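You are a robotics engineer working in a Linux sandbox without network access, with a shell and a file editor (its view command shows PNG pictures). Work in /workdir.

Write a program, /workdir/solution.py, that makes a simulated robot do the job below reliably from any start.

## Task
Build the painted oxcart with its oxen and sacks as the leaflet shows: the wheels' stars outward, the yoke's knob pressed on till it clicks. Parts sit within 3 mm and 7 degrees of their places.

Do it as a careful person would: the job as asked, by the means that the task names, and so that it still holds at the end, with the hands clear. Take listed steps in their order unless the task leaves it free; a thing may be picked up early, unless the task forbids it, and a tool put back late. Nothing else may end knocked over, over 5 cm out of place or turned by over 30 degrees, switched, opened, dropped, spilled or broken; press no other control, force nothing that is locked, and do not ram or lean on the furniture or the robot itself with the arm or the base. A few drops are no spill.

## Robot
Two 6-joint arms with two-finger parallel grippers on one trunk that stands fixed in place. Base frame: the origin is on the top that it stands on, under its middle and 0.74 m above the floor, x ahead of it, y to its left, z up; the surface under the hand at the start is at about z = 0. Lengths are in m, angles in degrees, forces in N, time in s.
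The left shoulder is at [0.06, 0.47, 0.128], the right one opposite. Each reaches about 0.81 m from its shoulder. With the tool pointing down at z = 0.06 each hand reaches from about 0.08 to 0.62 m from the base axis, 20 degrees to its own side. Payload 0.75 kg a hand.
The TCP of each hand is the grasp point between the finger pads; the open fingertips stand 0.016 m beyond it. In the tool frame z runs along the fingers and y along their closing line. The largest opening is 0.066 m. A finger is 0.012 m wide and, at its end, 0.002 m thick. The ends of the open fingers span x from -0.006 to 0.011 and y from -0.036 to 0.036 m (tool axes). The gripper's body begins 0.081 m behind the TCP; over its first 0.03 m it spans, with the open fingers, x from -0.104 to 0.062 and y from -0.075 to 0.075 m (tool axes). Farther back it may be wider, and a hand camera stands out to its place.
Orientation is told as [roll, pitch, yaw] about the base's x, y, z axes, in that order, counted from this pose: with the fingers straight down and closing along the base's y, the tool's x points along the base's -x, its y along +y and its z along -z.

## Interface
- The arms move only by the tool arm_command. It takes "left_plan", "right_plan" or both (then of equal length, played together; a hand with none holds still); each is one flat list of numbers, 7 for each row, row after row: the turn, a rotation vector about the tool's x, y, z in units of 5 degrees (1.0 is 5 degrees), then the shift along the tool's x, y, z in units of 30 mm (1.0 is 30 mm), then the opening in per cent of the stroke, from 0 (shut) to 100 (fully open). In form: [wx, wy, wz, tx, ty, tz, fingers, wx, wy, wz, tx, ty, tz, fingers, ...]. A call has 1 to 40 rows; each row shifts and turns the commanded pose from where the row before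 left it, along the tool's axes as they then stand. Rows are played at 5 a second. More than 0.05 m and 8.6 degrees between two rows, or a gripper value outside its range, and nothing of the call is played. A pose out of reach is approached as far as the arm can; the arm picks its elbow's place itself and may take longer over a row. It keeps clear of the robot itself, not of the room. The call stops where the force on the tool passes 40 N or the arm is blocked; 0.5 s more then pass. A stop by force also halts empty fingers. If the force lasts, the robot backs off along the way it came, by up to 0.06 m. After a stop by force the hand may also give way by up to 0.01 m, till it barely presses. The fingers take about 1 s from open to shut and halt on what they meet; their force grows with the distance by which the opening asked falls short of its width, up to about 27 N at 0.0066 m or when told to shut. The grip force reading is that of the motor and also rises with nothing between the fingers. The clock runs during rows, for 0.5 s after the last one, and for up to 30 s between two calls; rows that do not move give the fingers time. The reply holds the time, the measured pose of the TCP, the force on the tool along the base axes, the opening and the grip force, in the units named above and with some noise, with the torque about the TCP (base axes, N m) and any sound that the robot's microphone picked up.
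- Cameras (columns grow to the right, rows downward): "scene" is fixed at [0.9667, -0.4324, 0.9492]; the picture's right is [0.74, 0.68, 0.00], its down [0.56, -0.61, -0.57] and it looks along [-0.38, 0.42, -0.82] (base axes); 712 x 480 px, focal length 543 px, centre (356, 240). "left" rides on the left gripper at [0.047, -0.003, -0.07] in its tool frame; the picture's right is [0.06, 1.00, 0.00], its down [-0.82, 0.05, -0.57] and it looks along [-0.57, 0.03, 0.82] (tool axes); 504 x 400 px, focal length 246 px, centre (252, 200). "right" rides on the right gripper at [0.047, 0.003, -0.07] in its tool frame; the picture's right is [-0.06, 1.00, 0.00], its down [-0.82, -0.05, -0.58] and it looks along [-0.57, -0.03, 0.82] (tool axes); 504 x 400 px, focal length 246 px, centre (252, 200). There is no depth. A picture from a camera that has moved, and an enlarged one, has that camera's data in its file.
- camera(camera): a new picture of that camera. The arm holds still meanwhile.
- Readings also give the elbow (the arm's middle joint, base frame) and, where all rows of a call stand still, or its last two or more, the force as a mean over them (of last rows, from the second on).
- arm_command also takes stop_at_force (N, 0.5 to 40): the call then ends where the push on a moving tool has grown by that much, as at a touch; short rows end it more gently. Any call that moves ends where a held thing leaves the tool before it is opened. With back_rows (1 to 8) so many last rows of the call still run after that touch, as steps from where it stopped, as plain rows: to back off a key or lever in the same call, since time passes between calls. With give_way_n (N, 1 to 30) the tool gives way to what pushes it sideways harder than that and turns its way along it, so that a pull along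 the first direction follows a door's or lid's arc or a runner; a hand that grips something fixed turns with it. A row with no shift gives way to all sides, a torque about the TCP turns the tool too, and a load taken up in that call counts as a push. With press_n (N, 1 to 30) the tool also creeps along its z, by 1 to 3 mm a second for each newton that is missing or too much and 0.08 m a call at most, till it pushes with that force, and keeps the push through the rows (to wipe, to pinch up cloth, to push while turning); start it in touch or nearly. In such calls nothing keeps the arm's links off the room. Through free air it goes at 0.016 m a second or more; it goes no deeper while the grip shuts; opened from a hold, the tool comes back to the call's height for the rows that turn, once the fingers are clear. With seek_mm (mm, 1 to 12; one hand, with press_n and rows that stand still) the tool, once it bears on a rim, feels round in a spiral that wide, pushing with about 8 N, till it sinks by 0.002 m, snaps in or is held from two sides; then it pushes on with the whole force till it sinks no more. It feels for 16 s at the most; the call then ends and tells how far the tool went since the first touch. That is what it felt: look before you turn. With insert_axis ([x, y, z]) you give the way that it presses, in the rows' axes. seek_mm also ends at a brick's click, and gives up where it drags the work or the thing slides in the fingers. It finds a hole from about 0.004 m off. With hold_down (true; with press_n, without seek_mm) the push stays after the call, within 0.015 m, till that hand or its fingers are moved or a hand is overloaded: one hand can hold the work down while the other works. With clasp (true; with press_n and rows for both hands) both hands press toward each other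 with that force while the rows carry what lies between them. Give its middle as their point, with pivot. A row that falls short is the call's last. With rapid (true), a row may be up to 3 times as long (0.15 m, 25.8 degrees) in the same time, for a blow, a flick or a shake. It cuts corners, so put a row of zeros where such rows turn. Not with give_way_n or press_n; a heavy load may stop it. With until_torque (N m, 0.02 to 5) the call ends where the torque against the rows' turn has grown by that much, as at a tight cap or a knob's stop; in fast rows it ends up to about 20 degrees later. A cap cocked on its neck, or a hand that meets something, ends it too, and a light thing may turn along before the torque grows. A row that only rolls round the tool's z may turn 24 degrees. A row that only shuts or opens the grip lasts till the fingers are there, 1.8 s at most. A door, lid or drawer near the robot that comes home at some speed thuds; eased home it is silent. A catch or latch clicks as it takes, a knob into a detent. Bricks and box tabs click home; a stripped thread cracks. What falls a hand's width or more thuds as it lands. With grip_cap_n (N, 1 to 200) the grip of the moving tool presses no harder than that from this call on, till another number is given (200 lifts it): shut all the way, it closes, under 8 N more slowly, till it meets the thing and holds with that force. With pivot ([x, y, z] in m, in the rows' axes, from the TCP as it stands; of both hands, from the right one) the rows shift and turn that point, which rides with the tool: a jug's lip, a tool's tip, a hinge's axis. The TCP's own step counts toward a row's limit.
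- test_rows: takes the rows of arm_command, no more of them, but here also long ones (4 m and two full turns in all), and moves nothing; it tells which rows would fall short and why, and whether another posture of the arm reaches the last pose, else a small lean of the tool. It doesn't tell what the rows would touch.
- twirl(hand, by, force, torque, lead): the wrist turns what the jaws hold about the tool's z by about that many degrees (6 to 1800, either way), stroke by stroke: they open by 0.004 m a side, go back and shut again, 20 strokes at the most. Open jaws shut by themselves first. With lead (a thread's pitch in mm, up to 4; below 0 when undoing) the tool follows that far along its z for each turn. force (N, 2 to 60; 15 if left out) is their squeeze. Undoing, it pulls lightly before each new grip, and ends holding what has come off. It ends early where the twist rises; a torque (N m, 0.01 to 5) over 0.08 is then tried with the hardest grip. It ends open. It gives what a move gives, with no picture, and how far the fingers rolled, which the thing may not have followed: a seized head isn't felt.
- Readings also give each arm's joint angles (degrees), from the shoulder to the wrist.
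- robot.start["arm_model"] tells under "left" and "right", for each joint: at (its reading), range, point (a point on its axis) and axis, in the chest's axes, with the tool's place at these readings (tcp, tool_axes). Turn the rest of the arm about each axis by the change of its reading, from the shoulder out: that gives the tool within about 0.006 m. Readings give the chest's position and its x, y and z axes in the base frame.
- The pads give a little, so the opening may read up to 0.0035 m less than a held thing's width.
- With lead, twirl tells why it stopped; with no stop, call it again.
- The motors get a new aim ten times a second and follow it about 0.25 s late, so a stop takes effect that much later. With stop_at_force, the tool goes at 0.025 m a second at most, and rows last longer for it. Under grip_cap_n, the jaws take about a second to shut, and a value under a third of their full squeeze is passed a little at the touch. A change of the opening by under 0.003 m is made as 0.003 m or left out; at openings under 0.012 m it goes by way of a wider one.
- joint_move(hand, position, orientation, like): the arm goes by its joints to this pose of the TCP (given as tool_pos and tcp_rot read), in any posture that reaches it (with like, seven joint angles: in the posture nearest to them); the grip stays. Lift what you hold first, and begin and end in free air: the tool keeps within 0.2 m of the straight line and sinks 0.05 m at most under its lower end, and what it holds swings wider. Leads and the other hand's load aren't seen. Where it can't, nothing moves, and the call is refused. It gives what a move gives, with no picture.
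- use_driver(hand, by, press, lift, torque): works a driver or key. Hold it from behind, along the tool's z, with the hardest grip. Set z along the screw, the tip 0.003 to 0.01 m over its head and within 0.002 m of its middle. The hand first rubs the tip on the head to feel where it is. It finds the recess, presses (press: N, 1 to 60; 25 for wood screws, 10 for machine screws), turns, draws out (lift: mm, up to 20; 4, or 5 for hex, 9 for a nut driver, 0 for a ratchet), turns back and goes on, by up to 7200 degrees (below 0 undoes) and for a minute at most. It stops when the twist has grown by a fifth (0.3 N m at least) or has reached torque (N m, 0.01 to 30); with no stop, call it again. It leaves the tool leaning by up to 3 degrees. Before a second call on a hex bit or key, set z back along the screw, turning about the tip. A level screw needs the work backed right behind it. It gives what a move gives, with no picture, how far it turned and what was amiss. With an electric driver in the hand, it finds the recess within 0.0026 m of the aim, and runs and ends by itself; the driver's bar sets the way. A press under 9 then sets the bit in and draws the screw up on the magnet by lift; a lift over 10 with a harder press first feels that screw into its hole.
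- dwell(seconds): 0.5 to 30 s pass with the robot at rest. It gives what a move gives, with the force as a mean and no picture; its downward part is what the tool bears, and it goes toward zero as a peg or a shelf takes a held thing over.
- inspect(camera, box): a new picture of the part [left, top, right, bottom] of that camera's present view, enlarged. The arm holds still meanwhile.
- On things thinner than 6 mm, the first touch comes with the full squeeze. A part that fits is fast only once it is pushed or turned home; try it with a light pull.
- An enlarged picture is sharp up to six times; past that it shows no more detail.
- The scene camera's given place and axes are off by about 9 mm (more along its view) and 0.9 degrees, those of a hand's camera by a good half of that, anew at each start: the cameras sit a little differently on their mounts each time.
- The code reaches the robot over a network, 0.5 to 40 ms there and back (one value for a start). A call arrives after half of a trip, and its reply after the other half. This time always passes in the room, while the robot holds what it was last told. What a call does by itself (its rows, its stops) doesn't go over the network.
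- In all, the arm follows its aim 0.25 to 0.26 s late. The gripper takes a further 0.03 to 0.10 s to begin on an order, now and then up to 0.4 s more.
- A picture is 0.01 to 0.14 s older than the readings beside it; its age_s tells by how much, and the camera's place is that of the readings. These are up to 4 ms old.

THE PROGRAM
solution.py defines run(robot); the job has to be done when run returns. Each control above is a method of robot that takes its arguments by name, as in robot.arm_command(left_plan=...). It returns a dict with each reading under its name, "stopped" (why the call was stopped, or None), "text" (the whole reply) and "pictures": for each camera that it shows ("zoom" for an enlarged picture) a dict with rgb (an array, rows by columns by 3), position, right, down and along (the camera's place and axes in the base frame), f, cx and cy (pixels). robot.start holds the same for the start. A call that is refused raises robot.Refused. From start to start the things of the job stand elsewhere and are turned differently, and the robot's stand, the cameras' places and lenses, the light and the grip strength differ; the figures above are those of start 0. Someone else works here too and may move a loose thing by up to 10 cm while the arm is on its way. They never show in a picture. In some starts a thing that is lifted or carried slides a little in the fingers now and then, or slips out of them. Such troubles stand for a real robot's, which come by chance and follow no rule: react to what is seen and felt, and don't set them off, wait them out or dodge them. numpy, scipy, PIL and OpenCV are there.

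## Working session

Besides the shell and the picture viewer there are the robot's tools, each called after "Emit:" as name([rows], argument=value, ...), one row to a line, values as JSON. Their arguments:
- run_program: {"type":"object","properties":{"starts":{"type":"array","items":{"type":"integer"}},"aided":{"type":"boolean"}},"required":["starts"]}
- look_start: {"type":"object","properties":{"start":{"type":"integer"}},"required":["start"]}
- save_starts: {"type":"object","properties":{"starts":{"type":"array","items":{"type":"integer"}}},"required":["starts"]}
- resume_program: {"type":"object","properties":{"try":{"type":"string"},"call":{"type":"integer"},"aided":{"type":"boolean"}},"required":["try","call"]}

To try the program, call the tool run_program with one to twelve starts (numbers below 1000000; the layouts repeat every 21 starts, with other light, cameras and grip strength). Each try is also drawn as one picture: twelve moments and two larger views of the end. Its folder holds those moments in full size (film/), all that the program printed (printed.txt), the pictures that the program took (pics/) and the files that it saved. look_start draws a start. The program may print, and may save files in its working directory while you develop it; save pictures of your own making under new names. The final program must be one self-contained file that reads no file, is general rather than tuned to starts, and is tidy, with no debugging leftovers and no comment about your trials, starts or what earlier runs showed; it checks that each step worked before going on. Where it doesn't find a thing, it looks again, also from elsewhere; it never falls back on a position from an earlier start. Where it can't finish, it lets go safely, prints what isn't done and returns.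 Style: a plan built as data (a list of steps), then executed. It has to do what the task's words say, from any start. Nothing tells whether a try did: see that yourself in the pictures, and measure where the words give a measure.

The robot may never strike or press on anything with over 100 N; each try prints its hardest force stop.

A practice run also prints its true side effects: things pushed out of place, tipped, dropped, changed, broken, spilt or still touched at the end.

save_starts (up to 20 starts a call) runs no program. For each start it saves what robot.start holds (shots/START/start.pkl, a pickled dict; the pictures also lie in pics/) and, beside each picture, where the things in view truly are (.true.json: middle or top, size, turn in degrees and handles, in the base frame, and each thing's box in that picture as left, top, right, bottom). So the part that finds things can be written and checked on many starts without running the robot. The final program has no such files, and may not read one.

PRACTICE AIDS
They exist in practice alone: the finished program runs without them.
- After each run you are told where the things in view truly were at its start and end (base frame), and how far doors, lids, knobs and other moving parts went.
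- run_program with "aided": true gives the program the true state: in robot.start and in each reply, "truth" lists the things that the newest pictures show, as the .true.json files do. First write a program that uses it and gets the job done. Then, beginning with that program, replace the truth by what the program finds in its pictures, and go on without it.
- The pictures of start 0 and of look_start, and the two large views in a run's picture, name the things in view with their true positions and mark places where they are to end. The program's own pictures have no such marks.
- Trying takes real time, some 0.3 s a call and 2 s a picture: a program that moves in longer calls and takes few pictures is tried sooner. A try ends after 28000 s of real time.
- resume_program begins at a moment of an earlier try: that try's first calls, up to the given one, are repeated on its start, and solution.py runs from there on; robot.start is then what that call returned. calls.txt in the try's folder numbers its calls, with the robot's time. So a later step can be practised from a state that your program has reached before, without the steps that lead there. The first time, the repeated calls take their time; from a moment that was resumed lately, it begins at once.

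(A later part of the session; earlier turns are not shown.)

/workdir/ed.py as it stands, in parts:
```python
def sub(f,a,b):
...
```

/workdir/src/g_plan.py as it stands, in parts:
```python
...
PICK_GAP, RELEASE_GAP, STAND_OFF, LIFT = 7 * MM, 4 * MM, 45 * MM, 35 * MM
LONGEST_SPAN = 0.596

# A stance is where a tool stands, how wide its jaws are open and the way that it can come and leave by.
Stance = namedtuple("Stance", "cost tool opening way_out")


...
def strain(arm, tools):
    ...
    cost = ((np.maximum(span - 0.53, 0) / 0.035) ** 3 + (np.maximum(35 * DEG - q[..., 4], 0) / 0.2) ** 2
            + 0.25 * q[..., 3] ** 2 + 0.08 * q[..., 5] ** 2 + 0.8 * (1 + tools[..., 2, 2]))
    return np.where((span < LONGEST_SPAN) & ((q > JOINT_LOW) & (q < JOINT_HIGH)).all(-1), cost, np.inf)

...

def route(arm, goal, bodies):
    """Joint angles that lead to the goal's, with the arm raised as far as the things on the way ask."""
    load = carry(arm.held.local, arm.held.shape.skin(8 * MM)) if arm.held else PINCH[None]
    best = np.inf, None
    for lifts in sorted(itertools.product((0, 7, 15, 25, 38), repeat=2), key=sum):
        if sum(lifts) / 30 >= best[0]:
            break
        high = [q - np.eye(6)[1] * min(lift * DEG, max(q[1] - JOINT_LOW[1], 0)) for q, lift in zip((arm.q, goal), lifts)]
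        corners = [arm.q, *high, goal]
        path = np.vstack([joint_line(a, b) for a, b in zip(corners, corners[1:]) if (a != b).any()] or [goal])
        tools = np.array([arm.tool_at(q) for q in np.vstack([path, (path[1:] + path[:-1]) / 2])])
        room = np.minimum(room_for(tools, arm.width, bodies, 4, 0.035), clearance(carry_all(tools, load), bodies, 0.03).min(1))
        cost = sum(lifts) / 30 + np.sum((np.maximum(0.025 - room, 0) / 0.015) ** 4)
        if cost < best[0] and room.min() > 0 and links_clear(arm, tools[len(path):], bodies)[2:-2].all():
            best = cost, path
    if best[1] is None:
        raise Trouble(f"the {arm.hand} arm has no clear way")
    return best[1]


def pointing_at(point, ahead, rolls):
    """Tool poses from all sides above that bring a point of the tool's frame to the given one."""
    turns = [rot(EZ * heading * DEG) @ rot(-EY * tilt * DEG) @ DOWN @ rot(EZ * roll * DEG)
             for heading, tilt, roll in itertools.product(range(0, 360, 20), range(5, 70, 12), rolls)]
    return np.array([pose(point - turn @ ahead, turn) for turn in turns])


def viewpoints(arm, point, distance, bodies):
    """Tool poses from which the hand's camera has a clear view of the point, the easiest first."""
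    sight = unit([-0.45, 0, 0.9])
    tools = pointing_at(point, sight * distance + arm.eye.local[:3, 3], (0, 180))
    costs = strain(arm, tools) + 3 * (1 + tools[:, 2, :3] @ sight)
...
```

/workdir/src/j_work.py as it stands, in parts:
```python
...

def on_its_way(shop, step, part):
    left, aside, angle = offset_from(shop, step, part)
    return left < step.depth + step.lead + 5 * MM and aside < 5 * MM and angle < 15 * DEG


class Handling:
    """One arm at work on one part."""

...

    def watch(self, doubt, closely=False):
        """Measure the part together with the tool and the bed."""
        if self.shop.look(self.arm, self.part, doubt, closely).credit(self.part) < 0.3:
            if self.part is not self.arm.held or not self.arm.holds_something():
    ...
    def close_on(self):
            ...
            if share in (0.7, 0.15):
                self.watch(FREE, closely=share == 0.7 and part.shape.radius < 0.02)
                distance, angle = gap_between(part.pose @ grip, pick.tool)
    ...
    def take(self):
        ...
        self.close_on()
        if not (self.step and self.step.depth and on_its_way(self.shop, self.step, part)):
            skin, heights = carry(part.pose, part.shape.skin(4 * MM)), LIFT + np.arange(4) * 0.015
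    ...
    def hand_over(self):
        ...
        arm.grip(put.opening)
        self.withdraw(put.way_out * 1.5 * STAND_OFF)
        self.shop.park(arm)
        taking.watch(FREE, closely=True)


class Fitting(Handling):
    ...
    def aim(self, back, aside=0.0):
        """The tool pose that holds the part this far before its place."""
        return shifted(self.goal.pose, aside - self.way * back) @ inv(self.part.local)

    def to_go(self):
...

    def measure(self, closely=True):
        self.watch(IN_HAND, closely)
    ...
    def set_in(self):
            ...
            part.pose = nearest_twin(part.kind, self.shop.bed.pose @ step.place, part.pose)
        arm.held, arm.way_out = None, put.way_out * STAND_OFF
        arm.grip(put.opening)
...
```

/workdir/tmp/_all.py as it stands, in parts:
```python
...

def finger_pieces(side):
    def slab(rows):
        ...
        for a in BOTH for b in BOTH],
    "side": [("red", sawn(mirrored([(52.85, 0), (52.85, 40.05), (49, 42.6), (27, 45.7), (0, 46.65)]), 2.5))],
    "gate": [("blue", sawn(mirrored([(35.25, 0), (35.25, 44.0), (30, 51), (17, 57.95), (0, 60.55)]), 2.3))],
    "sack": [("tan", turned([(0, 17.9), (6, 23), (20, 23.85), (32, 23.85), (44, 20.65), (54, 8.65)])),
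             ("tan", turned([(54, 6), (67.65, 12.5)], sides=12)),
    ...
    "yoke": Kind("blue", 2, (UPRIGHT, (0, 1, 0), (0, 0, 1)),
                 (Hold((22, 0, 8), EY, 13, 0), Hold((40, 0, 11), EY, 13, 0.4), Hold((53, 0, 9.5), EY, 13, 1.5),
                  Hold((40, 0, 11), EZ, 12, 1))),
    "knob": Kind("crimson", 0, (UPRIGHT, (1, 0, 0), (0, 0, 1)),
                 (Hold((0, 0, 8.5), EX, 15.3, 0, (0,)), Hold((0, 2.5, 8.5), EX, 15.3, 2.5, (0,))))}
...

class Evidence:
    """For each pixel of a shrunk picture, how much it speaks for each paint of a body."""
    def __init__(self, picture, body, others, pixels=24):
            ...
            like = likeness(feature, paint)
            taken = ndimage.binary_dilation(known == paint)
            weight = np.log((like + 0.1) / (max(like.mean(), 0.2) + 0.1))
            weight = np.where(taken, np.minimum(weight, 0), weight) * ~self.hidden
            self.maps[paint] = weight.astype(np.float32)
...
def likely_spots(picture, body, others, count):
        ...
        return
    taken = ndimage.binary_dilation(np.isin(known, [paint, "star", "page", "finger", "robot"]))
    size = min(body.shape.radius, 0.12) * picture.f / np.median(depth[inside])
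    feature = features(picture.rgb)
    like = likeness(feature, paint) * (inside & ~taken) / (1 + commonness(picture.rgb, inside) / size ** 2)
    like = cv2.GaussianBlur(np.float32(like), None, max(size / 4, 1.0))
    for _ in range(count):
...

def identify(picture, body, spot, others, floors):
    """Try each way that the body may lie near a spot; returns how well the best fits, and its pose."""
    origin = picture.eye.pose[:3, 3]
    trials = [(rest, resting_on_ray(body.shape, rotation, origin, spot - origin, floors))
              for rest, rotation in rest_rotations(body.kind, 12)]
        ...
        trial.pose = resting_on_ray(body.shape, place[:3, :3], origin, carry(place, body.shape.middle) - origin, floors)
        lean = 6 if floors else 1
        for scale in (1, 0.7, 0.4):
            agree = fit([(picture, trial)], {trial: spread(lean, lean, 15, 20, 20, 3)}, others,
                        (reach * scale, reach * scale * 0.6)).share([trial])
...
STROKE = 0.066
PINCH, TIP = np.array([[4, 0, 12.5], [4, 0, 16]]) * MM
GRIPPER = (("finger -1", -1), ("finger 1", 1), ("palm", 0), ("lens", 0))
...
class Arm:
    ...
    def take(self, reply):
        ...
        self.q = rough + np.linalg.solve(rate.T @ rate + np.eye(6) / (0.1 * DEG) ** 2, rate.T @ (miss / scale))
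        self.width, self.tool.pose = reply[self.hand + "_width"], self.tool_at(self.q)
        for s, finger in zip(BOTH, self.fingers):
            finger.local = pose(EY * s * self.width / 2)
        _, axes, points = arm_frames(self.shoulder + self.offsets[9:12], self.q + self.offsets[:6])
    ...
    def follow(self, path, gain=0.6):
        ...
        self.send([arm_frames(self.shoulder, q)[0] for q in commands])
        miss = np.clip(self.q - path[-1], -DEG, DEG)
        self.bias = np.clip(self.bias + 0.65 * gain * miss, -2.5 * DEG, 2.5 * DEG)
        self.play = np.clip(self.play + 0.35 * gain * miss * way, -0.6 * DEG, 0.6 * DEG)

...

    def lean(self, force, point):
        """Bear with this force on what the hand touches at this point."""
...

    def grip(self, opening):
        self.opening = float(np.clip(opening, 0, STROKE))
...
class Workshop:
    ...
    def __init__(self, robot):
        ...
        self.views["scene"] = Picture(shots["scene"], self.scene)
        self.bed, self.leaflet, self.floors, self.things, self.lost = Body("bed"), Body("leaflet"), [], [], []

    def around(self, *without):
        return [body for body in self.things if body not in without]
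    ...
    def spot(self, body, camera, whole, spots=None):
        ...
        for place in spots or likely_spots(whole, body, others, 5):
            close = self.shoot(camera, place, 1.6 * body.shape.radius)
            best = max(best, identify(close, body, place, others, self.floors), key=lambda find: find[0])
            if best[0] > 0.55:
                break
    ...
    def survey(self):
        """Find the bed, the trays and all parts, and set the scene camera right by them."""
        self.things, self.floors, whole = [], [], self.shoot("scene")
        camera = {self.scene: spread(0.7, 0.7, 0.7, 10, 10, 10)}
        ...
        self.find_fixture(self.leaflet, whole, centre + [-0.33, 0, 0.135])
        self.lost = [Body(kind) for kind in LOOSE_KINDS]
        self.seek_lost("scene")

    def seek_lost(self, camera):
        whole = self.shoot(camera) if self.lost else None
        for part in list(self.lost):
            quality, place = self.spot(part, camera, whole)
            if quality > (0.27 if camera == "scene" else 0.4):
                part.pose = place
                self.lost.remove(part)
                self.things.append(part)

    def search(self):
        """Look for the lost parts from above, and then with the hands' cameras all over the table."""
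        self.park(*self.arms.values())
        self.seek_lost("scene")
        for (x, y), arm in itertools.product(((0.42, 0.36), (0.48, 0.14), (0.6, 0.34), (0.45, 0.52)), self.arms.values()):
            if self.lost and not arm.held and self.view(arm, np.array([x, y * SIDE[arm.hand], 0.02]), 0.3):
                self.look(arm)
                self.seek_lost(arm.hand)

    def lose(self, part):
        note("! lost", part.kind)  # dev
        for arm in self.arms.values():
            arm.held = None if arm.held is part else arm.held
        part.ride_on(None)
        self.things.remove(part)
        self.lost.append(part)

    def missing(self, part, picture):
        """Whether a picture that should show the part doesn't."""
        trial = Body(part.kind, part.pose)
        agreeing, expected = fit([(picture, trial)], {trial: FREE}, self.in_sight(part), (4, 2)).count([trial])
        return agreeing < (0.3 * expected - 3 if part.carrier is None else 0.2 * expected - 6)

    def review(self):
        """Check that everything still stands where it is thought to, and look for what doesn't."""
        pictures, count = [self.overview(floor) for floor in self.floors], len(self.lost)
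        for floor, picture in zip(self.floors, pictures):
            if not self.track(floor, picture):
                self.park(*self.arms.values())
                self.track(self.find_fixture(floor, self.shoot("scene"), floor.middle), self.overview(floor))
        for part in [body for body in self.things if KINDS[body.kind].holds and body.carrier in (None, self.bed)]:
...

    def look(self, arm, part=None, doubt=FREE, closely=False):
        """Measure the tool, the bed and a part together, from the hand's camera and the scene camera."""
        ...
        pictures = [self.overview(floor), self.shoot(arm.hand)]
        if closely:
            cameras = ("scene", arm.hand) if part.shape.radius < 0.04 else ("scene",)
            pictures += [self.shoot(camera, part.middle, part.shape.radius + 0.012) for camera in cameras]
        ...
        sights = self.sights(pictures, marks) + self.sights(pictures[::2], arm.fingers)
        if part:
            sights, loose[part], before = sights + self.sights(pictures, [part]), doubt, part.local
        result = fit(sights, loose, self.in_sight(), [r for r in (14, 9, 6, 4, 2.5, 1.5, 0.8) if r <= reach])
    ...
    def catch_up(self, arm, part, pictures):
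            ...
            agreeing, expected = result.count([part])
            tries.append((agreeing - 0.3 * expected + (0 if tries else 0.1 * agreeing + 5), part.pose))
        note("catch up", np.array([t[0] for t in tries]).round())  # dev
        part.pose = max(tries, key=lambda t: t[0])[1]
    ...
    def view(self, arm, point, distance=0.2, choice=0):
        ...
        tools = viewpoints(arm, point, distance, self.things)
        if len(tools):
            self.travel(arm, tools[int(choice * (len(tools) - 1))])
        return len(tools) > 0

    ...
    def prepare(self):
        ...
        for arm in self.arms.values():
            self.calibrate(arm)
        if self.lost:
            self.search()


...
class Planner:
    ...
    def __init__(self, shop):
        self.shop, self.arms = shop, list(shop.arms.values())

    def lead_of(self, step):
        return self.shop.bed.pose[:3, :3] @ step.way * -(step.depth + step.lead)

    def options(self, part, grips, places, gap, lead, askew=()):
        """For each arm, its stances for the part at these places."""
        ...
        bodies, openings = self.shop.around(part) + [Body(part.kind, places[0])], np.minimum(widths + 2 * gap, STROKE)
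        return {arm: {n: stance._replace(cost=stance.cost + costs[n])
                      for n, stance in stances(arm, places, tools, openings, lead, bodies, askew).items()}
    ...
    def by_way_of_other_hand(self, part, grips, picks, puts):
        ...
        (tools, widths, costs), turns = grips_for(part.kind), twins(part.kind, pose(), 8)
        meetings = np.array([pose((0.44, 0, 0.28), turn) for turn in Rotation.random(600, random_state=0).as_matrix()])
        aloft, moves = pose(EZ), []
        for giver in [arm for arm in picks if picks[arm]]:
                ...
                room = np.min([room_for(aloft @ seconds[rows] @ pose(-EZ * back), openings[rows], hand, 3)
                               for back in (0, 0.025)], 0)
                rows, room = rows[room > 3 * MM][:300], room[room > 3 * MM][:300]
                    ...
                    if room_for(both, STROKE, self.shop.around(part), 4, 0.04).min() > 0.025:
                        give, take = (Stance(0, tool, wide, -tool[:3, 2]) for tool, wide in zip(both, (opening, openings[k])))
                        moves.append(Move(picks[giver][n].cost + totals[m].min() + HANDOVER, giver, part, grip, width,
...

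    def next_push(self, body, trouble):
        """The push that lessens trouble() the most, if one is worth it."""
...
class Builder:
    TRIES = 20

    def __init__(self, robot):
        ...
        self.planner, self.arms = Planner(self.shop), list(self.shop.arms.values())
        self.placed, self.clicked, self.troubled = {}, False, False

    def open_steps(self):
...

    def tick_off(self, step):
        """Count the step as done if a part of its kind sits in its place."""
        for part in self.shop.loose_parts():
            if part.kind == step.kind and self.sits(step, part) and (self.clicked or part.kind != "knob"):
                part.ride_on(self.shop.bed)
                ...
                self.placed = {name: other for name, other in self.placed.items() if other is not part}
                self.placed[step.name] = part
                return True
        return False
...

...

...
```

View /workdir/tmp/m1.png

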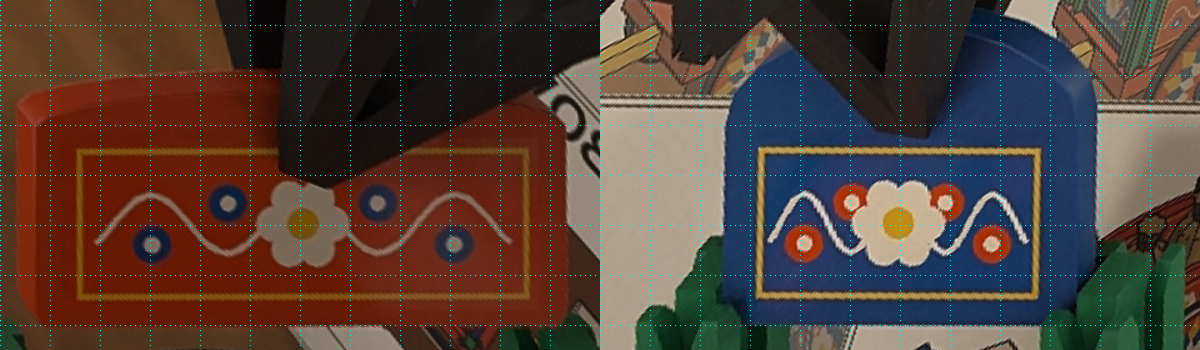

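```bash
cd /workdir && cp -r src tmp/src_015 && python3 - <<'E'
from ed import *
# --- parts
sub('c','def finger_pieces(side):','''def panel_pieces(paint, half, inner, crest):
    """A painted border round a patterned field, under a curved crest."""
    outer = crest[0][0]
    return [("pattern", box(-inner, inner, -half, half, 5, 35.3)), (paint, box(-inner, inner, -half, half, 0, 5)),
            (paint, sawn(mirrored([(outer, 35.3), *crest]), half)),
            *((paint, box(s * inner, s * outer, -half, half, 0, 35.3)) for s in BOTH)]


def finger_pieces(side):''')
cut('c','    "side": [("red", sawn','    "sack": [("tan"','''    "side": panel_pieces("red", 2.4, 45.4, [(52.85, 40.05), (49, 42.6), (27, 45.7), (0, 46.65)]),
    "gate": panel_pieces("blue", 2.4, 28.3, [(35.1, 44.0), (30, 51), (17, 57.95), (0, 60.55)]),
''')
cut('c','                 (Hold((22, 0, 8), EY, 13, 0)','    "knob": Kind','''                 (*(Hold((0, 0, 7.5), rot(EZ * turn * DEG) @ EY, 19, abs(turn) / 40) for turn in (0, -20, 20)),
                  Hold((22, 0, 8), EY, 13, 2), Hold((40, 0, 11), EY, 13, 3), Hold((40, 0, 11), EZ, 12, 3))),
''')
# --- finder
sub('e','class Evidence:','''def claimed(known, paint):
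    """Where the things that are already known may account for this paint."""
    return ndimage.binary_dilation(np.isin(known, [paint, "pattern", "star", "page", "finger", "robot"]))


class Evidence:''')
sub('e','''            taken = ndimage.binary_dilation(known == paint)
''','')
sub('e','np.where(taken, np.minimum','np.where(claimed(known, paint), np.minimum')
sub('e','''    taken = ndimage.binary_dilation(np.isin(known, [paint, "star", "page", "finger", "robot"]))
''','')
sub('e','''    feature = features(picture.rgb)
    like = likeness(feature, paint) * (inside & ~taken) / (1 + commonness(picture.rgb, inside) / size ** 2)
''','''    like = likeness(features(picture.rgb), paint) * (inside & ~claimed(known, paint))
    like = like / (1 + commonness(picture.rgb, inside) / size ** 2)
''')
sub('e','''def identify(picture, body, spot, others, floors):
    """Try each way that the body may lie near a spot; returns how well the best fits, and its pose."""
    origin = picture.eye.pose[:3, 3]
''','''def identify(pictures, body, spot, others, floors):
    """Try each way that the body may lie near a spot; returns how well the best fits the pictures, and its pose."""
    picture, origin = pictures[0], pictures[0].eye.pose[:3, 3]
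''')
sub('e','''        lean = 6 if floors else 1
''','''        lean, sights = 6 if floors else 1, [(each, trial) for each in pictures]
''')
sub('e','agree = fit([(picture, trial)], {trial','agree = fit(sights, {trial')
# --- shop
sub('h','''Body("leaflet"), [], [], []
''','''Body("leaflet"), [], [], []
        self.false_finds = []
''')
cut('h','            close = self.shoot(camera, place','            if best[0] > 0.55','''            pictures = [self.shoot(name, place, 1.6 * body.shape.radius) for name in dict.fromkeys((camera, "scene"))]
            quality, found = identify(pictures, body, place, others, self.floors)
            quality *= 0.6 ** sum(kind == body.kind and norm(place - middle) < 0.015 + body.shape.radius / 2
                                  for kind, middle in self.false_finds if camera == "scene")
            best = max(best, (quality, found), key=lambda find: find[0])
''')
cut('h','        self.lost = [Body(kind) for kind in LOOSE_KINDS]','    def lose(','''
    def seek_lost(self, camera):
        """Returns the lost parts that this camera finds."""
        whole, found = self.shoot(camera), []
        for part in list(self.lost):
            quality, place = self.spot(part, camera, whole)
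            if quality > (0.22 if camera == "scene" else 0.35):
                part.pose = place
                self.lost.remove(part)
                self.things.append(part)
                found.append(part)
        return found

    def confirm(self, part):
        """Check a find from a second side; it may turn out to lie otherwise, or not to be there."""
        arms = sorted(self.arms.values(), key=lambda arm: norm(arm.shoulder - part.middle))
        for arm in arms:
            if not arm.held and self.view(arm, part.middle, 0.17 + part.shape.radius):
                self.look(arm)
                quality, place = self.spot(part, arm.hand, None, [part.middle])
                if quality > 0.3:
                    note("confirmed", part.kind, np.array(mismatch(part.kind, place, part.pose)) / [MM, DEG])  # dev
                    part.pose = place
                else:
                    self.false_finds.append((part.kind, part.middle))
                    self.lose(part)
                return

    def search(self):
        """Look for the lost parts from above, and then with the hands' cameras all over the table."""
        self.park(*self.arms.values())
        for part in sorted(self.seek_lost("scene"), key=lambda part: part.middle[1]):
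            self.confirm(part)
        for (x, y), arm in itertools.product(((0.45, 0.36), (0.48, 0.14), (0.6, 0.34), (0.45, 0.52)), self.arms.values()):
            if self.lost and not arm.held and self.view(arm, np.array([x, y * SIDE[arm.hand], 0.02]), 0.3):
                self.look(arm)
                self.seek_lost(arm.hand)

''')
sub('h','def look(self, arm, part=None, doubt=FREE, closely=False):','def look(self, arm, part=None, doubt=FREE):')
sub('h','        if closely:\n','        if part:\n')
sub('h','''            tries.append((agreeing - 0.3 * expected + (0 if tries else 0.1 * agreeing + 5), part.pose))
''','''            merit = agreeing - 0.45 * expected
            tries.append((merit if tries else max(merit, 0) + 0.15 * agreeing + 10, part.pose))
''')
sub('h','''        if len(tools):
            self.travel''','''        if len(tools):
            arm.opening = STROKE
            self.travel''')
sub('h','''            self.calibrate(arm)
        if self.lost:
            self.search()''','''            self.calibrate(arm)
        self.review()
        self.lost += [Body(kind) for kind in LOOSE_KINDS]
        self.search()''')
sub('h','self.things, self.floors, whole = [], [], self.shoot("scene")','self.things, self.floors, self.lost, whole = [], [], [], self.shoot("scene")')
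# --- arm
sub('f','''        self.width, self.tool.pose = reply[self.hand + "_width"], self.tool_at(self.q)
''','''        self.width, self.tool.pose = reply[self.hand + "_width"], self.tool_at(self.q)
        self.wrench = np.r_[reply[self.hand + "_torque"], reply[self.hand + "_wrist_force"]]
''')
sub('f','''        miss = np.clip(self.q - path[-1], -DEG, DEG)
''','''        miss = np.clip(self.q - path[-1], -DEG, DEG)
        gain = np.where((miss * way > 0.4 * DEG) & (self.STIFFNESS > 200), 0.6, gain)
''')
cut('f','    def lean(self','    def grip(','''    def bear(self, force, point):
        """Change the command so that the motors come nearer to bearing on the point with this force."""
        wanting = np.r_[np.cross(point - self.tool.pose[:3, 3], force), force] + self.wrench
        change = 0.8 * wanting @ jacobian(self.shoulder, self.q) / self.STIFFNESS
        self.send([arm_frames(self.shoulder, joints_for(self.shoulder, self.command)[0] + change)[0]])

    def relax(self):
        self.way = np.zeros(6)
        self.send([arm_frames(self.shoulder, self.q - self.lag(self.q, self.way))[0]])

''')
# --- plan
sub('g','''            + 0.25 * q[..., 3] ** 2 + 0.08 * q[..., 5] ** 2 + 0.8 * (1 + tools[..., 2, 2]))''','''            + 0.25 * q[..., 3] ** 2 + 0.08 * q[..., 5] ** 2 + 0.8 * (1 + tools[..., 2, 2])
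            + (np.maximum(tools[..., 2, :3] @ SIGHT + 0.3, 0) / 0.35) ** 2)''')
sub('g','LONGEST_SPAN = 0.596\n','''LONGEST_SPAN = 0.596
SIGHT = unit([-0.45, 0, 0.9])
# Ways to raise the arm for a journey: degrees at the shoulder, and at the elbow to draw the hand in as well.
RAISES = ((0, 0), (3, 0), (8, 8), (7, 0), (18, 16), (15, 0), (25, 0), (38, 0))
''')
cut('g','def route(','def pointing_at','''def route(arm, goal, bodies):
    """Joint angles that lead to the goal's: clear of the things on the way, but with a load low near the table's edge."""
    load = carry(arm.held.local, arm.held.shape.skin(8 * MM)) if arm.held else PINCH[None]

    def room_along(tools):
        return np.minimum(room_for(tools, arm.width, bodies, 4, 0.035), clearance(carry_all(tools, load), bodies, 0.03).min(1))

    best, least = (np.inf, None), min(0, room_along(arm.tool.pose[None])[0] - MM)
    for raises in sorted(itertools.product(RAISES, repeat=2), key=lambda pair: pair[0][0] + pair[1][0]):
        cost = (raises[0][0] + raises[1][0]) / 30
        if cost >= best[0]:
            break
        high = [q + np.array([0, -min(lift * DEG, max(q[1] - JOINT_LOW[1], 0)), fold * DEG, 0, 0, 0])
                for q, (lift, fold) in zip((arm.q, goal), raises)]
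        corners = [arm.q, *high, goal]
        path = np.vstack([joint_line(a, b) for a, b in zip(corners, corners[1:]) if (a != b).any()] or [goal])
        tools = np.array([arm.tool_at(q) for q in np.vstack([path, (path[1:] + path[:-1]) / 2])])
        room = room_along(tools)
        cost += np.sum((np.maximum(0.025 - room, 0) / 0.015) ** 4)
        if arm.held:
            cost += np.clip((tools[:, 0, 3] - 0.5) / 0.15, 0, 1) ** 2 @ tools[:, 2, 3]
        if cost < best[0] and room.min() > least and links_clear(arm, tools[len(path):], bodies)[2:-2].all():
            best = cost, path
    if best[1] is None:
        raise Trouble(f"the {arm.hand} arm has no clear way")
    return best[1]


''')
sub('g','    sight = unit([-0.45, 0, 0.9])\n','')
s=open('src/g_plan.py').read().replace('sight * distance','SIGHT * distance').replace('@ sight','@ SIGHT');open('src/g_plan.py','w').write(s)
# --- moves
sub('i','''        self.shop, self.arms = shop, list(shop.arms.values())
''','''        self.shop, self.arms = shop, list(shop.arms.values())
        # Tool poses that the present step has been tried from; others come to be preferred.
        self.tried = []
''')
sub('i','stance._replace(cost=stance.cost + costs[n])','stance._replace(cost=stance.cost + costs[n] + self.staleness(stance.tool))')
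sub('i','    def options(self','''    def staleness(self, tool):
        return sum(np.exp(-np.sum(((tool - other)[:3] / [0.8, 0.8, 0.8, 0.03]) ** 2)) for other in self.tried)

    def options(self''')
sub('i','''        meetings = np.array([pose((0.44, 0, 0.28), turn) for turn in Rotation.random(600, random_state=0).as_matrix()])
''','''        attitudes = Rotation.random(600, random_state=len(self.tried)).as_matrix()
        meetings = np.array([pose((0.44, 0, 0.28), attitude) for attitude in attitudes])
''')
sub('i','Stance(0, tool, wide, -tool[:3, 2])','Stance(0, tool, wide, -1.7 * tool[:3, 2])')
sub('i','for back in (0, 0.025)], 0)','for back in (0, 0.025, 0.07)], 0)')
sub('i','    def next_push(','''    def next_press(self, part):
        """The move that sets the shut fingertips on top of the part, as upright as the arm allows."""
        above = carry(part.pose, EZ * (part.shape.points[:, 2].max() + 6 * MM))
        tools = inv(part.pose) @ pointing_at(above, TIP_CORNER, (-20, 0, 20))
        return cheapest(Move(stance.cost + 6 * (1 + stance.tool[2, 2]), arm, part, pick=stance) for arm in self.arms
                        for stance in stances(arm, part.pose[None], tools, np.zeros(len(tools)), LIFT * EZ, self.shop.things).values())

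    def next_push(''')
sub('f','PINCH, TIP = np.array([[4, 0, 12.5], [4, 0, 16]]) * MM','PINCH, TIP, TIP_CORNER = np.array([[4, 0, 12.5], [4, 0, 16], [9, 0, 16]]) * MM')
# --- work
s=open('src/j_work.py').read()
s=s.replace('def watch(self, doubt, closely=False)','def watch(self, doubt)').replace('doubt, closely)','doubt)').replace(', closely=share == 0.7 and part.shape.radius < 0.02','').replace(', closely=True)\n',')\n').replace('put.way_out * 1.5 * STAND_OFF','put.way_out * STAND_OFF')
open('src/j_work.py','w').write(s)
cut('j','def on_its_way','class Handling','''def on_its_way(shop, step, part):
    """Whether the part is lined up with a deep seat, or already in it."""
    left, aside, angle = offset_from(shop, step, part)
    return step.depth > 8 * MM and left < step.depth + step.lead + 5 * MM and aside < 5 * MM and angle < 15 * DEG


''')
sub('j','self.step and self.step.depth and on_its_way','self.step and on_its_way')
sub('j','''        return shifted(self.goal.pose, aside - self.way * back) @ inv(self.part.local)
''','''        tool = shifted(self.goal.pose, aside - self.way * back) @ inv(self.part.local)
        if self.arm.joints(tool)[1] > LONGEST_SPAN + 4 * MM:
            raise Trouble(f"the {self.part.kind} can't be set in from this grip")
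        return tool
''')
cut('j','    def measure(self',None,'''    def feed(self, until, snag, aside):
        """Go in by steps till the part is that near or goes no further; line it up well before where it may snag."""
        stalls, pauses = 0, 3
        for _ in range(40):
            left = self.to_go()
            if left < until + 0.5 * MM or stalls >= (3 if left > 2.5 * MM else 2):
                return
            stride = np.clip(min(abs(left - snag), left) / 2, 2 * MM, 12 * MM if left > snag else 8 * MM)
            pause = pauses > 0 and MM < left - snag < 5 * MM and norm(self.off_line() - aside) > 0.8 * MM
            back = left - 0.4 * MM if pause else max(left - stride, until - 0.3 * MM) - 1.5 * MM * stalls
            self.arm.glide(self.aim(back, aside * (left > snag - 3 * MM)), 3 * MM, 0.5 * (back > self.step.depth))
            self.arm.way_out = self.way * min(self.to_go() - self.step.depth - self.step.lead, 0)
            stalls, pauses = stalls + 1 if left - self.to_go() < 0.5 * MM and not pause else 0, pauses - pause
            note("  feed", self.to_go() / MM, self.off_line() / MM, self.tilt() / DEG)  # dev

    def insert(self):
        """Feed the part in; where it catches, draw it back and try again a little to one side."""
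        arm, part, depth = self.arm, self.part, self.step.depth
        across, (aside, drift), snag = np.linalg.svd(self.way[None])[2][1:], np.zeros((2, 3)), depth
        self.feed(depth + 7 * MM, snag, aside)
        self.watch(IN_HAND)
        for attempt in range(1, 13):
            for until in [depth - 7 * MM] * int(self.to_go() > depth - 5 * MM > 0.025) + [0]:
                self.feed(until, snag, aside)
                self.watch(IN_HAND)
                dip = np.cross(self.way, self.tilt())
                skew = norm(dip) * part.shape.radius * (depth > 0.03)
                caught = self.to_go() + skew > max(depth - 3.5 * MM, 3 * MM)
                if caught:
                    break
            note("try", attempt, self.to_go() / MM, self.off_line() / MM, self.tilt() / DEG, "in hand", twist_between(inv(self.move.grip), self.part.local) / TWIST_UNITS)  # dev
            if not caught and self.is_home(attempt):
                return
            aside = 0.3 * MM * (attempt - 1) ** 0.5 * np.array([np.cos(2.4 * attempt), np.sin(2.4 * attempt)]) @ across
            if caught and part.kind in ("side", "gate") and norm(dip) > 1.5 * DEG:
                drift = drift + 1.1 * MM * unit(dip)
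            aside, snag = aside + drift * caught, depth if caught or depth < 8 * MM else self.to_go()
            back = snag + 6 * MM + skew * caught
            arm.glide(shifted(arm.tool.pose, self.way * (self.to_go() - back)), 3 * MM, 0)
            arm.glide(self.aim(back, aside), 3 * MM, 0.4 * (back > depth))
        raise Trouble(f"the {part.kind} doesn't go in")

    def is_home(self, attempt):
        """Whether the part may be let go; one that is well in an upright seat drops the last bit by itself."""
        if not self.step.depth:
            return self.step.name == "a free place" or norm(self.off_line()) < (0.8 + 0.2 * attempt) * MM
        if self.part.kind in OXEN:
            return norm(self.off_line()) < (1.4 + 0.2 * attempt) * MM
        if self.part.kind == "wheel":
            return self.to_go() < (0.7 + 0.2 * attempt) * MM
        return self.to_go() < (2 + attempt) * MM

    def set_in(self):
        arm, part, step, put = self.arm, self.part, self.step, self.move.put
        if not on_its_way(self.shop, step, part) or norm(self.tilt()) > 20 * DEG:
            self.shop.travel(arm, self.aim(step.depth + step.lead))
            self.watch(IN_HAND)
            arm.settle(self.aim(step.depth + step.lead), 2 * MM, 2)
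        self.insert()
        arm.relax()
        part.ride_on(None)
        if part.kind in OXEN + SNUG and step.depth:
            part.pose = nearest_twin(part.kind, self.shop.bed.pose @ step.place, part.pose)
        arm.held, arm.way_out = None, put.way_out * STAND_OFF
        arm.grip(put.opening)
        self.withdraw(arm.way_out)
        arm.way_out = None
        self.watch(IN_HAND)
        note("left at", twist_between(nearest_twin(part.kind, step.place, self.goal.local), inv(self.shop.bed.pose) @ part.pose) / TWIST_UNITS)  # dev


class Pressing(Handling):
    """Presses a part home with the shut fingertips."""

    def tip(self):
        return carry(self.arm.tool.pose, TIP_CORNER)

    def off_top(self):
        return self.tip() - carry(self.part.pose, EZ * self.part.shape.points[:, 2].max())

    def touch(self):
        arm, stance = self.arm, self.move.pick
        arm.opening = 0.0
        self.shop.travel(arm, shifted(stance.tool, LIFT * EZ))
        arm.way_out = LIFT * EZ
        for height in np.array([20, 12, 7, 4, 2, 0]) * MM:
            if height in (20 * MM, 7 * MM):
                self.watch(IN_HAND)
            aim = self.tip() - self.off_top() + EZ * min(height, self.off_top()[2] - 0.3 * MM)
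            arm.glide(shifted(stance.tool, aim - carry(stance.tool, TIP_CORNER)), 3 * MM, 0.5 * (height > MM))
            note("  touch", self.off_top() / MM)  # dev

    def press(self):
        """Bear down harder and harder till it clicks, as long as the tips stay near the part's middle."""
        arm = self.arm
        self.touch()
        for force in (3, 6, 9, 12, 15, 18, 21, 24, 27, 30, 33, 35, 37, 37):
            if "click" in arm.heard or norm(self.off_top()[:2]) > 4 * MM or self.off_top()[2] < -8 * MM:
                break
            arm.bear(-EZ * force, self.tip())
            note("  press", force, self.off_top() / MM, arm.wrench)  # dev
        self.shop.look(arm, Body("knob", self.part.pose))  # dev
        note("! pressed", force, self.off_top() / MM)  # dev
        arm.relax()
        self.withdraw(arm.way_out)
        arm.way_out = None
        self.watch(IN_HAND)
''')
# --- run
sub('k','''        self.placed, self.clicked, self.troubled = {}, False, False
''','''        self.placed, self.pushes, self.troubled = {}, Counter(), False
''')
sub('k','''    def tick_off(self, step):''','''    def clicked(self):
        return any("click" in arm.heard for arm in self.arms)

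    def tick_off(self, step):''')
sub('k','(self.clicked or part.kind','(self.clicked() or part.kind')
sub('k','''                self.placed[step.name] = part
''','''                self.placed[step.name], self.planner.tried = part, []
''')
sub('k','''        shop, push = self.shop, self.planner.next_push(body, trouble)
        if push is None:
            return False
        arm, stance, way = push.arm, push.stance, unit(push.by)
''','''        push = self.planner.next_push(body, trouble) if self.pushes[body, len(self.placed)] < 5 else None
        if push is None:
            return False
        self.pushes[body, len(self.placed)] += 1
        shop, arm, stance, way, limit = self.shop, push.arm, push.stance, unit(push.by), trouble() + 2
''')
sub('k','and trouble() < np.inf:','and trouble() < limit:')
cut('k','            if self.leaflet_shift()[:, 0].min() < -0.037','        def bed_out_of_reach','''            too_far = max(-self.leaflet_shift()[:, 0].min() - 0.028, 0)
            return 2000 * too_far + 90 * leaflet.pose[0, 3] + 70 * max(abs(leaflet.middle[1]) - 0.03, 0) + 100 * leaflet.pose[1, 0] ** 2

''')
cut('k','        if not move.arm.held:\n            Handling','    def advance','''        self.planner.tried.append((move.put if move.arm.held else move.pick).tool)
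        for arm in self.arms:
            arm.heard = ""
        if not move.arm.held:
            Handling(self.shop, move).take()
        elif move.receiver:
            Handling(self.shop, move).hand_over()
        else:
            fitting = Fitting(self.shop, move)
            fitting.set_in()
            if move.step is step and not self.sits(step, move.part) and self.shop.view(move.arm, move.part.middle, 0.16):
                fitting.watch(IN_HAND)
        return True

    def press_home(self, knob):
        planner = self.planner
        if planner.next_press(knob).cost > 4 and self.slide(self.shop.bed, lambda: min(planner.next_press(knob).cost, 30)):
            return True
        move = planner.next_press(knob)
        if move.arm is None:
            raise Trouble("the knob is out of reach")
        note("STEP PRESS knob", move.arm.hand, move.cost, move.arm.joints(move.pick.tool)[1] * 1000, "z", move.pick.tool[:3, 2])  # dev
        Pressing(self.shop, move).press()
        return True

''')
sub('k','''            if not self.placed and self.make_room():
''','''            left, aside, _ = offset_from(shop, step, parts[0])
            if step.kind == "knob" and left < 6 * MM and aside < 3 * MM:
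                return self.press_home(parts[0])
            if not self.placed and self.make_room():
''')
sub('k','TRIES = 20','TRIES = 30')
E
grep -n "closely\|\.lean(\|measure" src/*.py | grep -v '"""'; cat tmp/t3.py tmp/all.sh tmp/e7.py
```

```text
from L import *
class B(Builder):
    def __init__(s,shop):
        s.shop=shop;s.planner=Planner(shop);s.arms=s.planner.arms;s.o=''
        shop.leaflet=[b for b in shop.things if b.kind=='leaflet'][0]
        for b in (shop.bed,shop.leaflet):
            if not hasattr(b,'home'):b.home=b.pose
    def slide(s,body,trouble):
        p=s.planner.next_push(body,trouble)
        if p:body.pose=slid(body,p.point,p.by);s.o+=f' {body.kind[0]}({p.by[0]/MM:.0f},{p.by[1]/MM:.0f})'
        return bool(p)
def sim(shop,steps=PLAN):
    b=B(shop);P=b.planner
    for a in P.arms:a.way_out=None
    for s in steps:
        for k in range(14):
            parts=P.parts_for(PLAN[[t.name for t in PLAN].index(s.name):])
            if not any(a.held for a in P.arms) and parts[0].kind==s.kind:
                if s is PLAN[0] and b.make_room():continue
                if P.awkwardness(s,parts[0])>4 and b.slide(shop.bed,lambda:P.awkwardness(s,parts[0])):continue
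            m=P.next_move(s,parts)
            if m.arm is None:
                b.o+=f' [{s.name}:X]';shop.things.append(Body(s.kind,s.place,shop.bed))
                for a in P.arms:
                    if a.held:a.held=None;b.o+='held'
                shop.things.remove(parts[0])
                break
            if m.receiver and m.arm.held:b.o+=f' H{m.cost:.0f}';m.arm.held=None;m=m.receiver
            if not m.arm.held:m.arm.held=m.part;m.part.carrier=m.arm.tool;m.part.local=inv(m.grip);m.arm.width=m.width-MM;c0=m.pick.cost;continue
            m.arm.held=m.part.carrier=None;m.part.pose=shop.bed.pose@m.step.place
            if m.step is not s or m.cost+c0>4:b.o+=f" {m.part.kind[:3]}{m.arm.hand[0].upper()}{c0:.0f}+{m.put.cost:.0f}"+('' if m.step is s else '>')
            if m.step is s:m.part.ride_on(shop.bed);break
        else:b.o+=' LOOP'
    if steps is PLAN:
        while b.put_leaflet_back():pass
        b.o+=f' lf{norm(b.leaflet_shift()).max()/MM:.0f}'
    return b.o
if __name__=='__main__':
  for f in sys.argv[1:]:
    t=time.time();print(f,sim(load(f'tmp/lay{f}.pkl')[0]),round(time.time()-t),flush=True)
cd /workdir; (./py $1 0 1 2 3 4 5 6 7 8 9 > tmp/o1.txt 2>&1 & ./py $1 10 11 12 13 14 15 16 17 19 > tmp/o2.txt 2>&1; wait; cat tmp/o1.txt tmp/o2.txt)
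def run(robot):
    import traceback
    robot=Spy(robot);b=Builder(robot);shop=b.shop
    try:
        shop.prepare();shop.park(*b.arms);shop.review()
    except Exception: note(traceback.format_exc());print(traceback.format_exc()[-300:])
    dump('state',shop,shop.shoot('scene',shop.bed.middle,.36),DEV['truth'])
    print('lost',[p.kind for p in shop.lost],DEV['calls'],round(time.time()-DEV['t0']))
```

```bash
cd /workdir && wc -l src/* && cat tmp/all.sh tmp/t3.py
```

```text
   173 src/a_geom.py
   171 src/b_shape.py
   178 src/c_parts.py
   177 src/d_see.py
   152 src/e_find.py
   164 src/f_arm.py
   177 src/g_plan.py
   298 src/h_shop.py
   250 src/i_move.py
   219 src/j_work.py
   191 src/k_run.py
    59 src/x_dev.py
  2209 total
cd /workdir; (./py $1 0 1 2 3 4 5 6 7 8 9 > tmp/o1.txt 2>&1 & ./py $1 10 11 12 13 14 15 16 17 19 > tmp/o2.txt 2>&1; wait; cat tmp/o1.txt tmp/o2.txt)
from L import *
class B(Builder):
    def __init__(s,shop):
        s.shop=shop;s.planner=Planner(shop);s.arms=s.planner.arms;s.o=''
        shop.leaflet=[b for b in shop.things if b.kind=='leaflet'][0]
        for b in (shop.bed,shop.leaflet):
            if not hasattr(b,'home'):b.home=b.pose
    def slide(s,body,trouble):
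        p=s.planner.next_push(body,trouble)
        if p:body.pose=slid(body,p.point,p.by);s.o+=f' {body.kind[0]}({p.by[0]/MM:.0f},{p.by[1]/MM:.0f})'
        return bool(p)
def sim(shop,steps=PLAN):
    b=B(shop);P=b.planner
    for a in P.arms:a.way_out=None
    for s in steps:
        for k in range(14):
            parts=P.parts_for(PLAN[[t.name for t in PLAN].index(s.name):])
            if not any(a.held for a in P.arms) and parts[0].kind==s.kind:
                if s is PLAN[0] and b.make_room():continue
                if P.awkwardness(s,parts[0])>4 and b.slide(shop.bed,lambda:P.awkwardness(s,parts[0])):continue
            m=P.next_move(s,parts)
            if m.arm is None:
                b.o+=f' [{s.name}:X]';shop.things.append(Body(s.kind,s.place,shop.bed))
                for a in P.arms:
                    if a.held:a.held=None;b.o+='held'
                shop.things.remove(parts[0])
                break
            if m.receiver and m.arm.held:b.o+=f' H{m.cost:.0f}';m.arm.held=None;m=m.receiver
            if not m.arm.held:m.arm.held=m.part;m.part.carrier=m.arm.tool;m.part.local=inv(m.grip);m.arm.width=m.width-MM;c0=m.pick.cost;continue
            m.arm.held=m.part.carrier=None;m.part.pose=shop.bed.pose@m.step.place
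            if m.step is not s or m.cost+c0>4:b.o+=f" {m.part.kind[:3]}{m.arm.hand[0].upper()}{c0:.0f}+{m.put.cost:.0f}"+('' if m.step is s else '>')
            if m.step is s:m.part.ride_on(shop.bed);break
        else:b.o+=' LOOP'
    if steps is PLAN:
        while b.put_leaflet_back():pass
        b.o+=f' lf{norm(b.leaflet_shift()).max()/MM:.0f}'
    return b.o
if __name__=='__main__':
  for f in sys.argv[1:]:
    t=time.time();print(f,sim(load(f'tmp/lay{f}.pkl')[0]),round(time.time()-t),flush=True)
```

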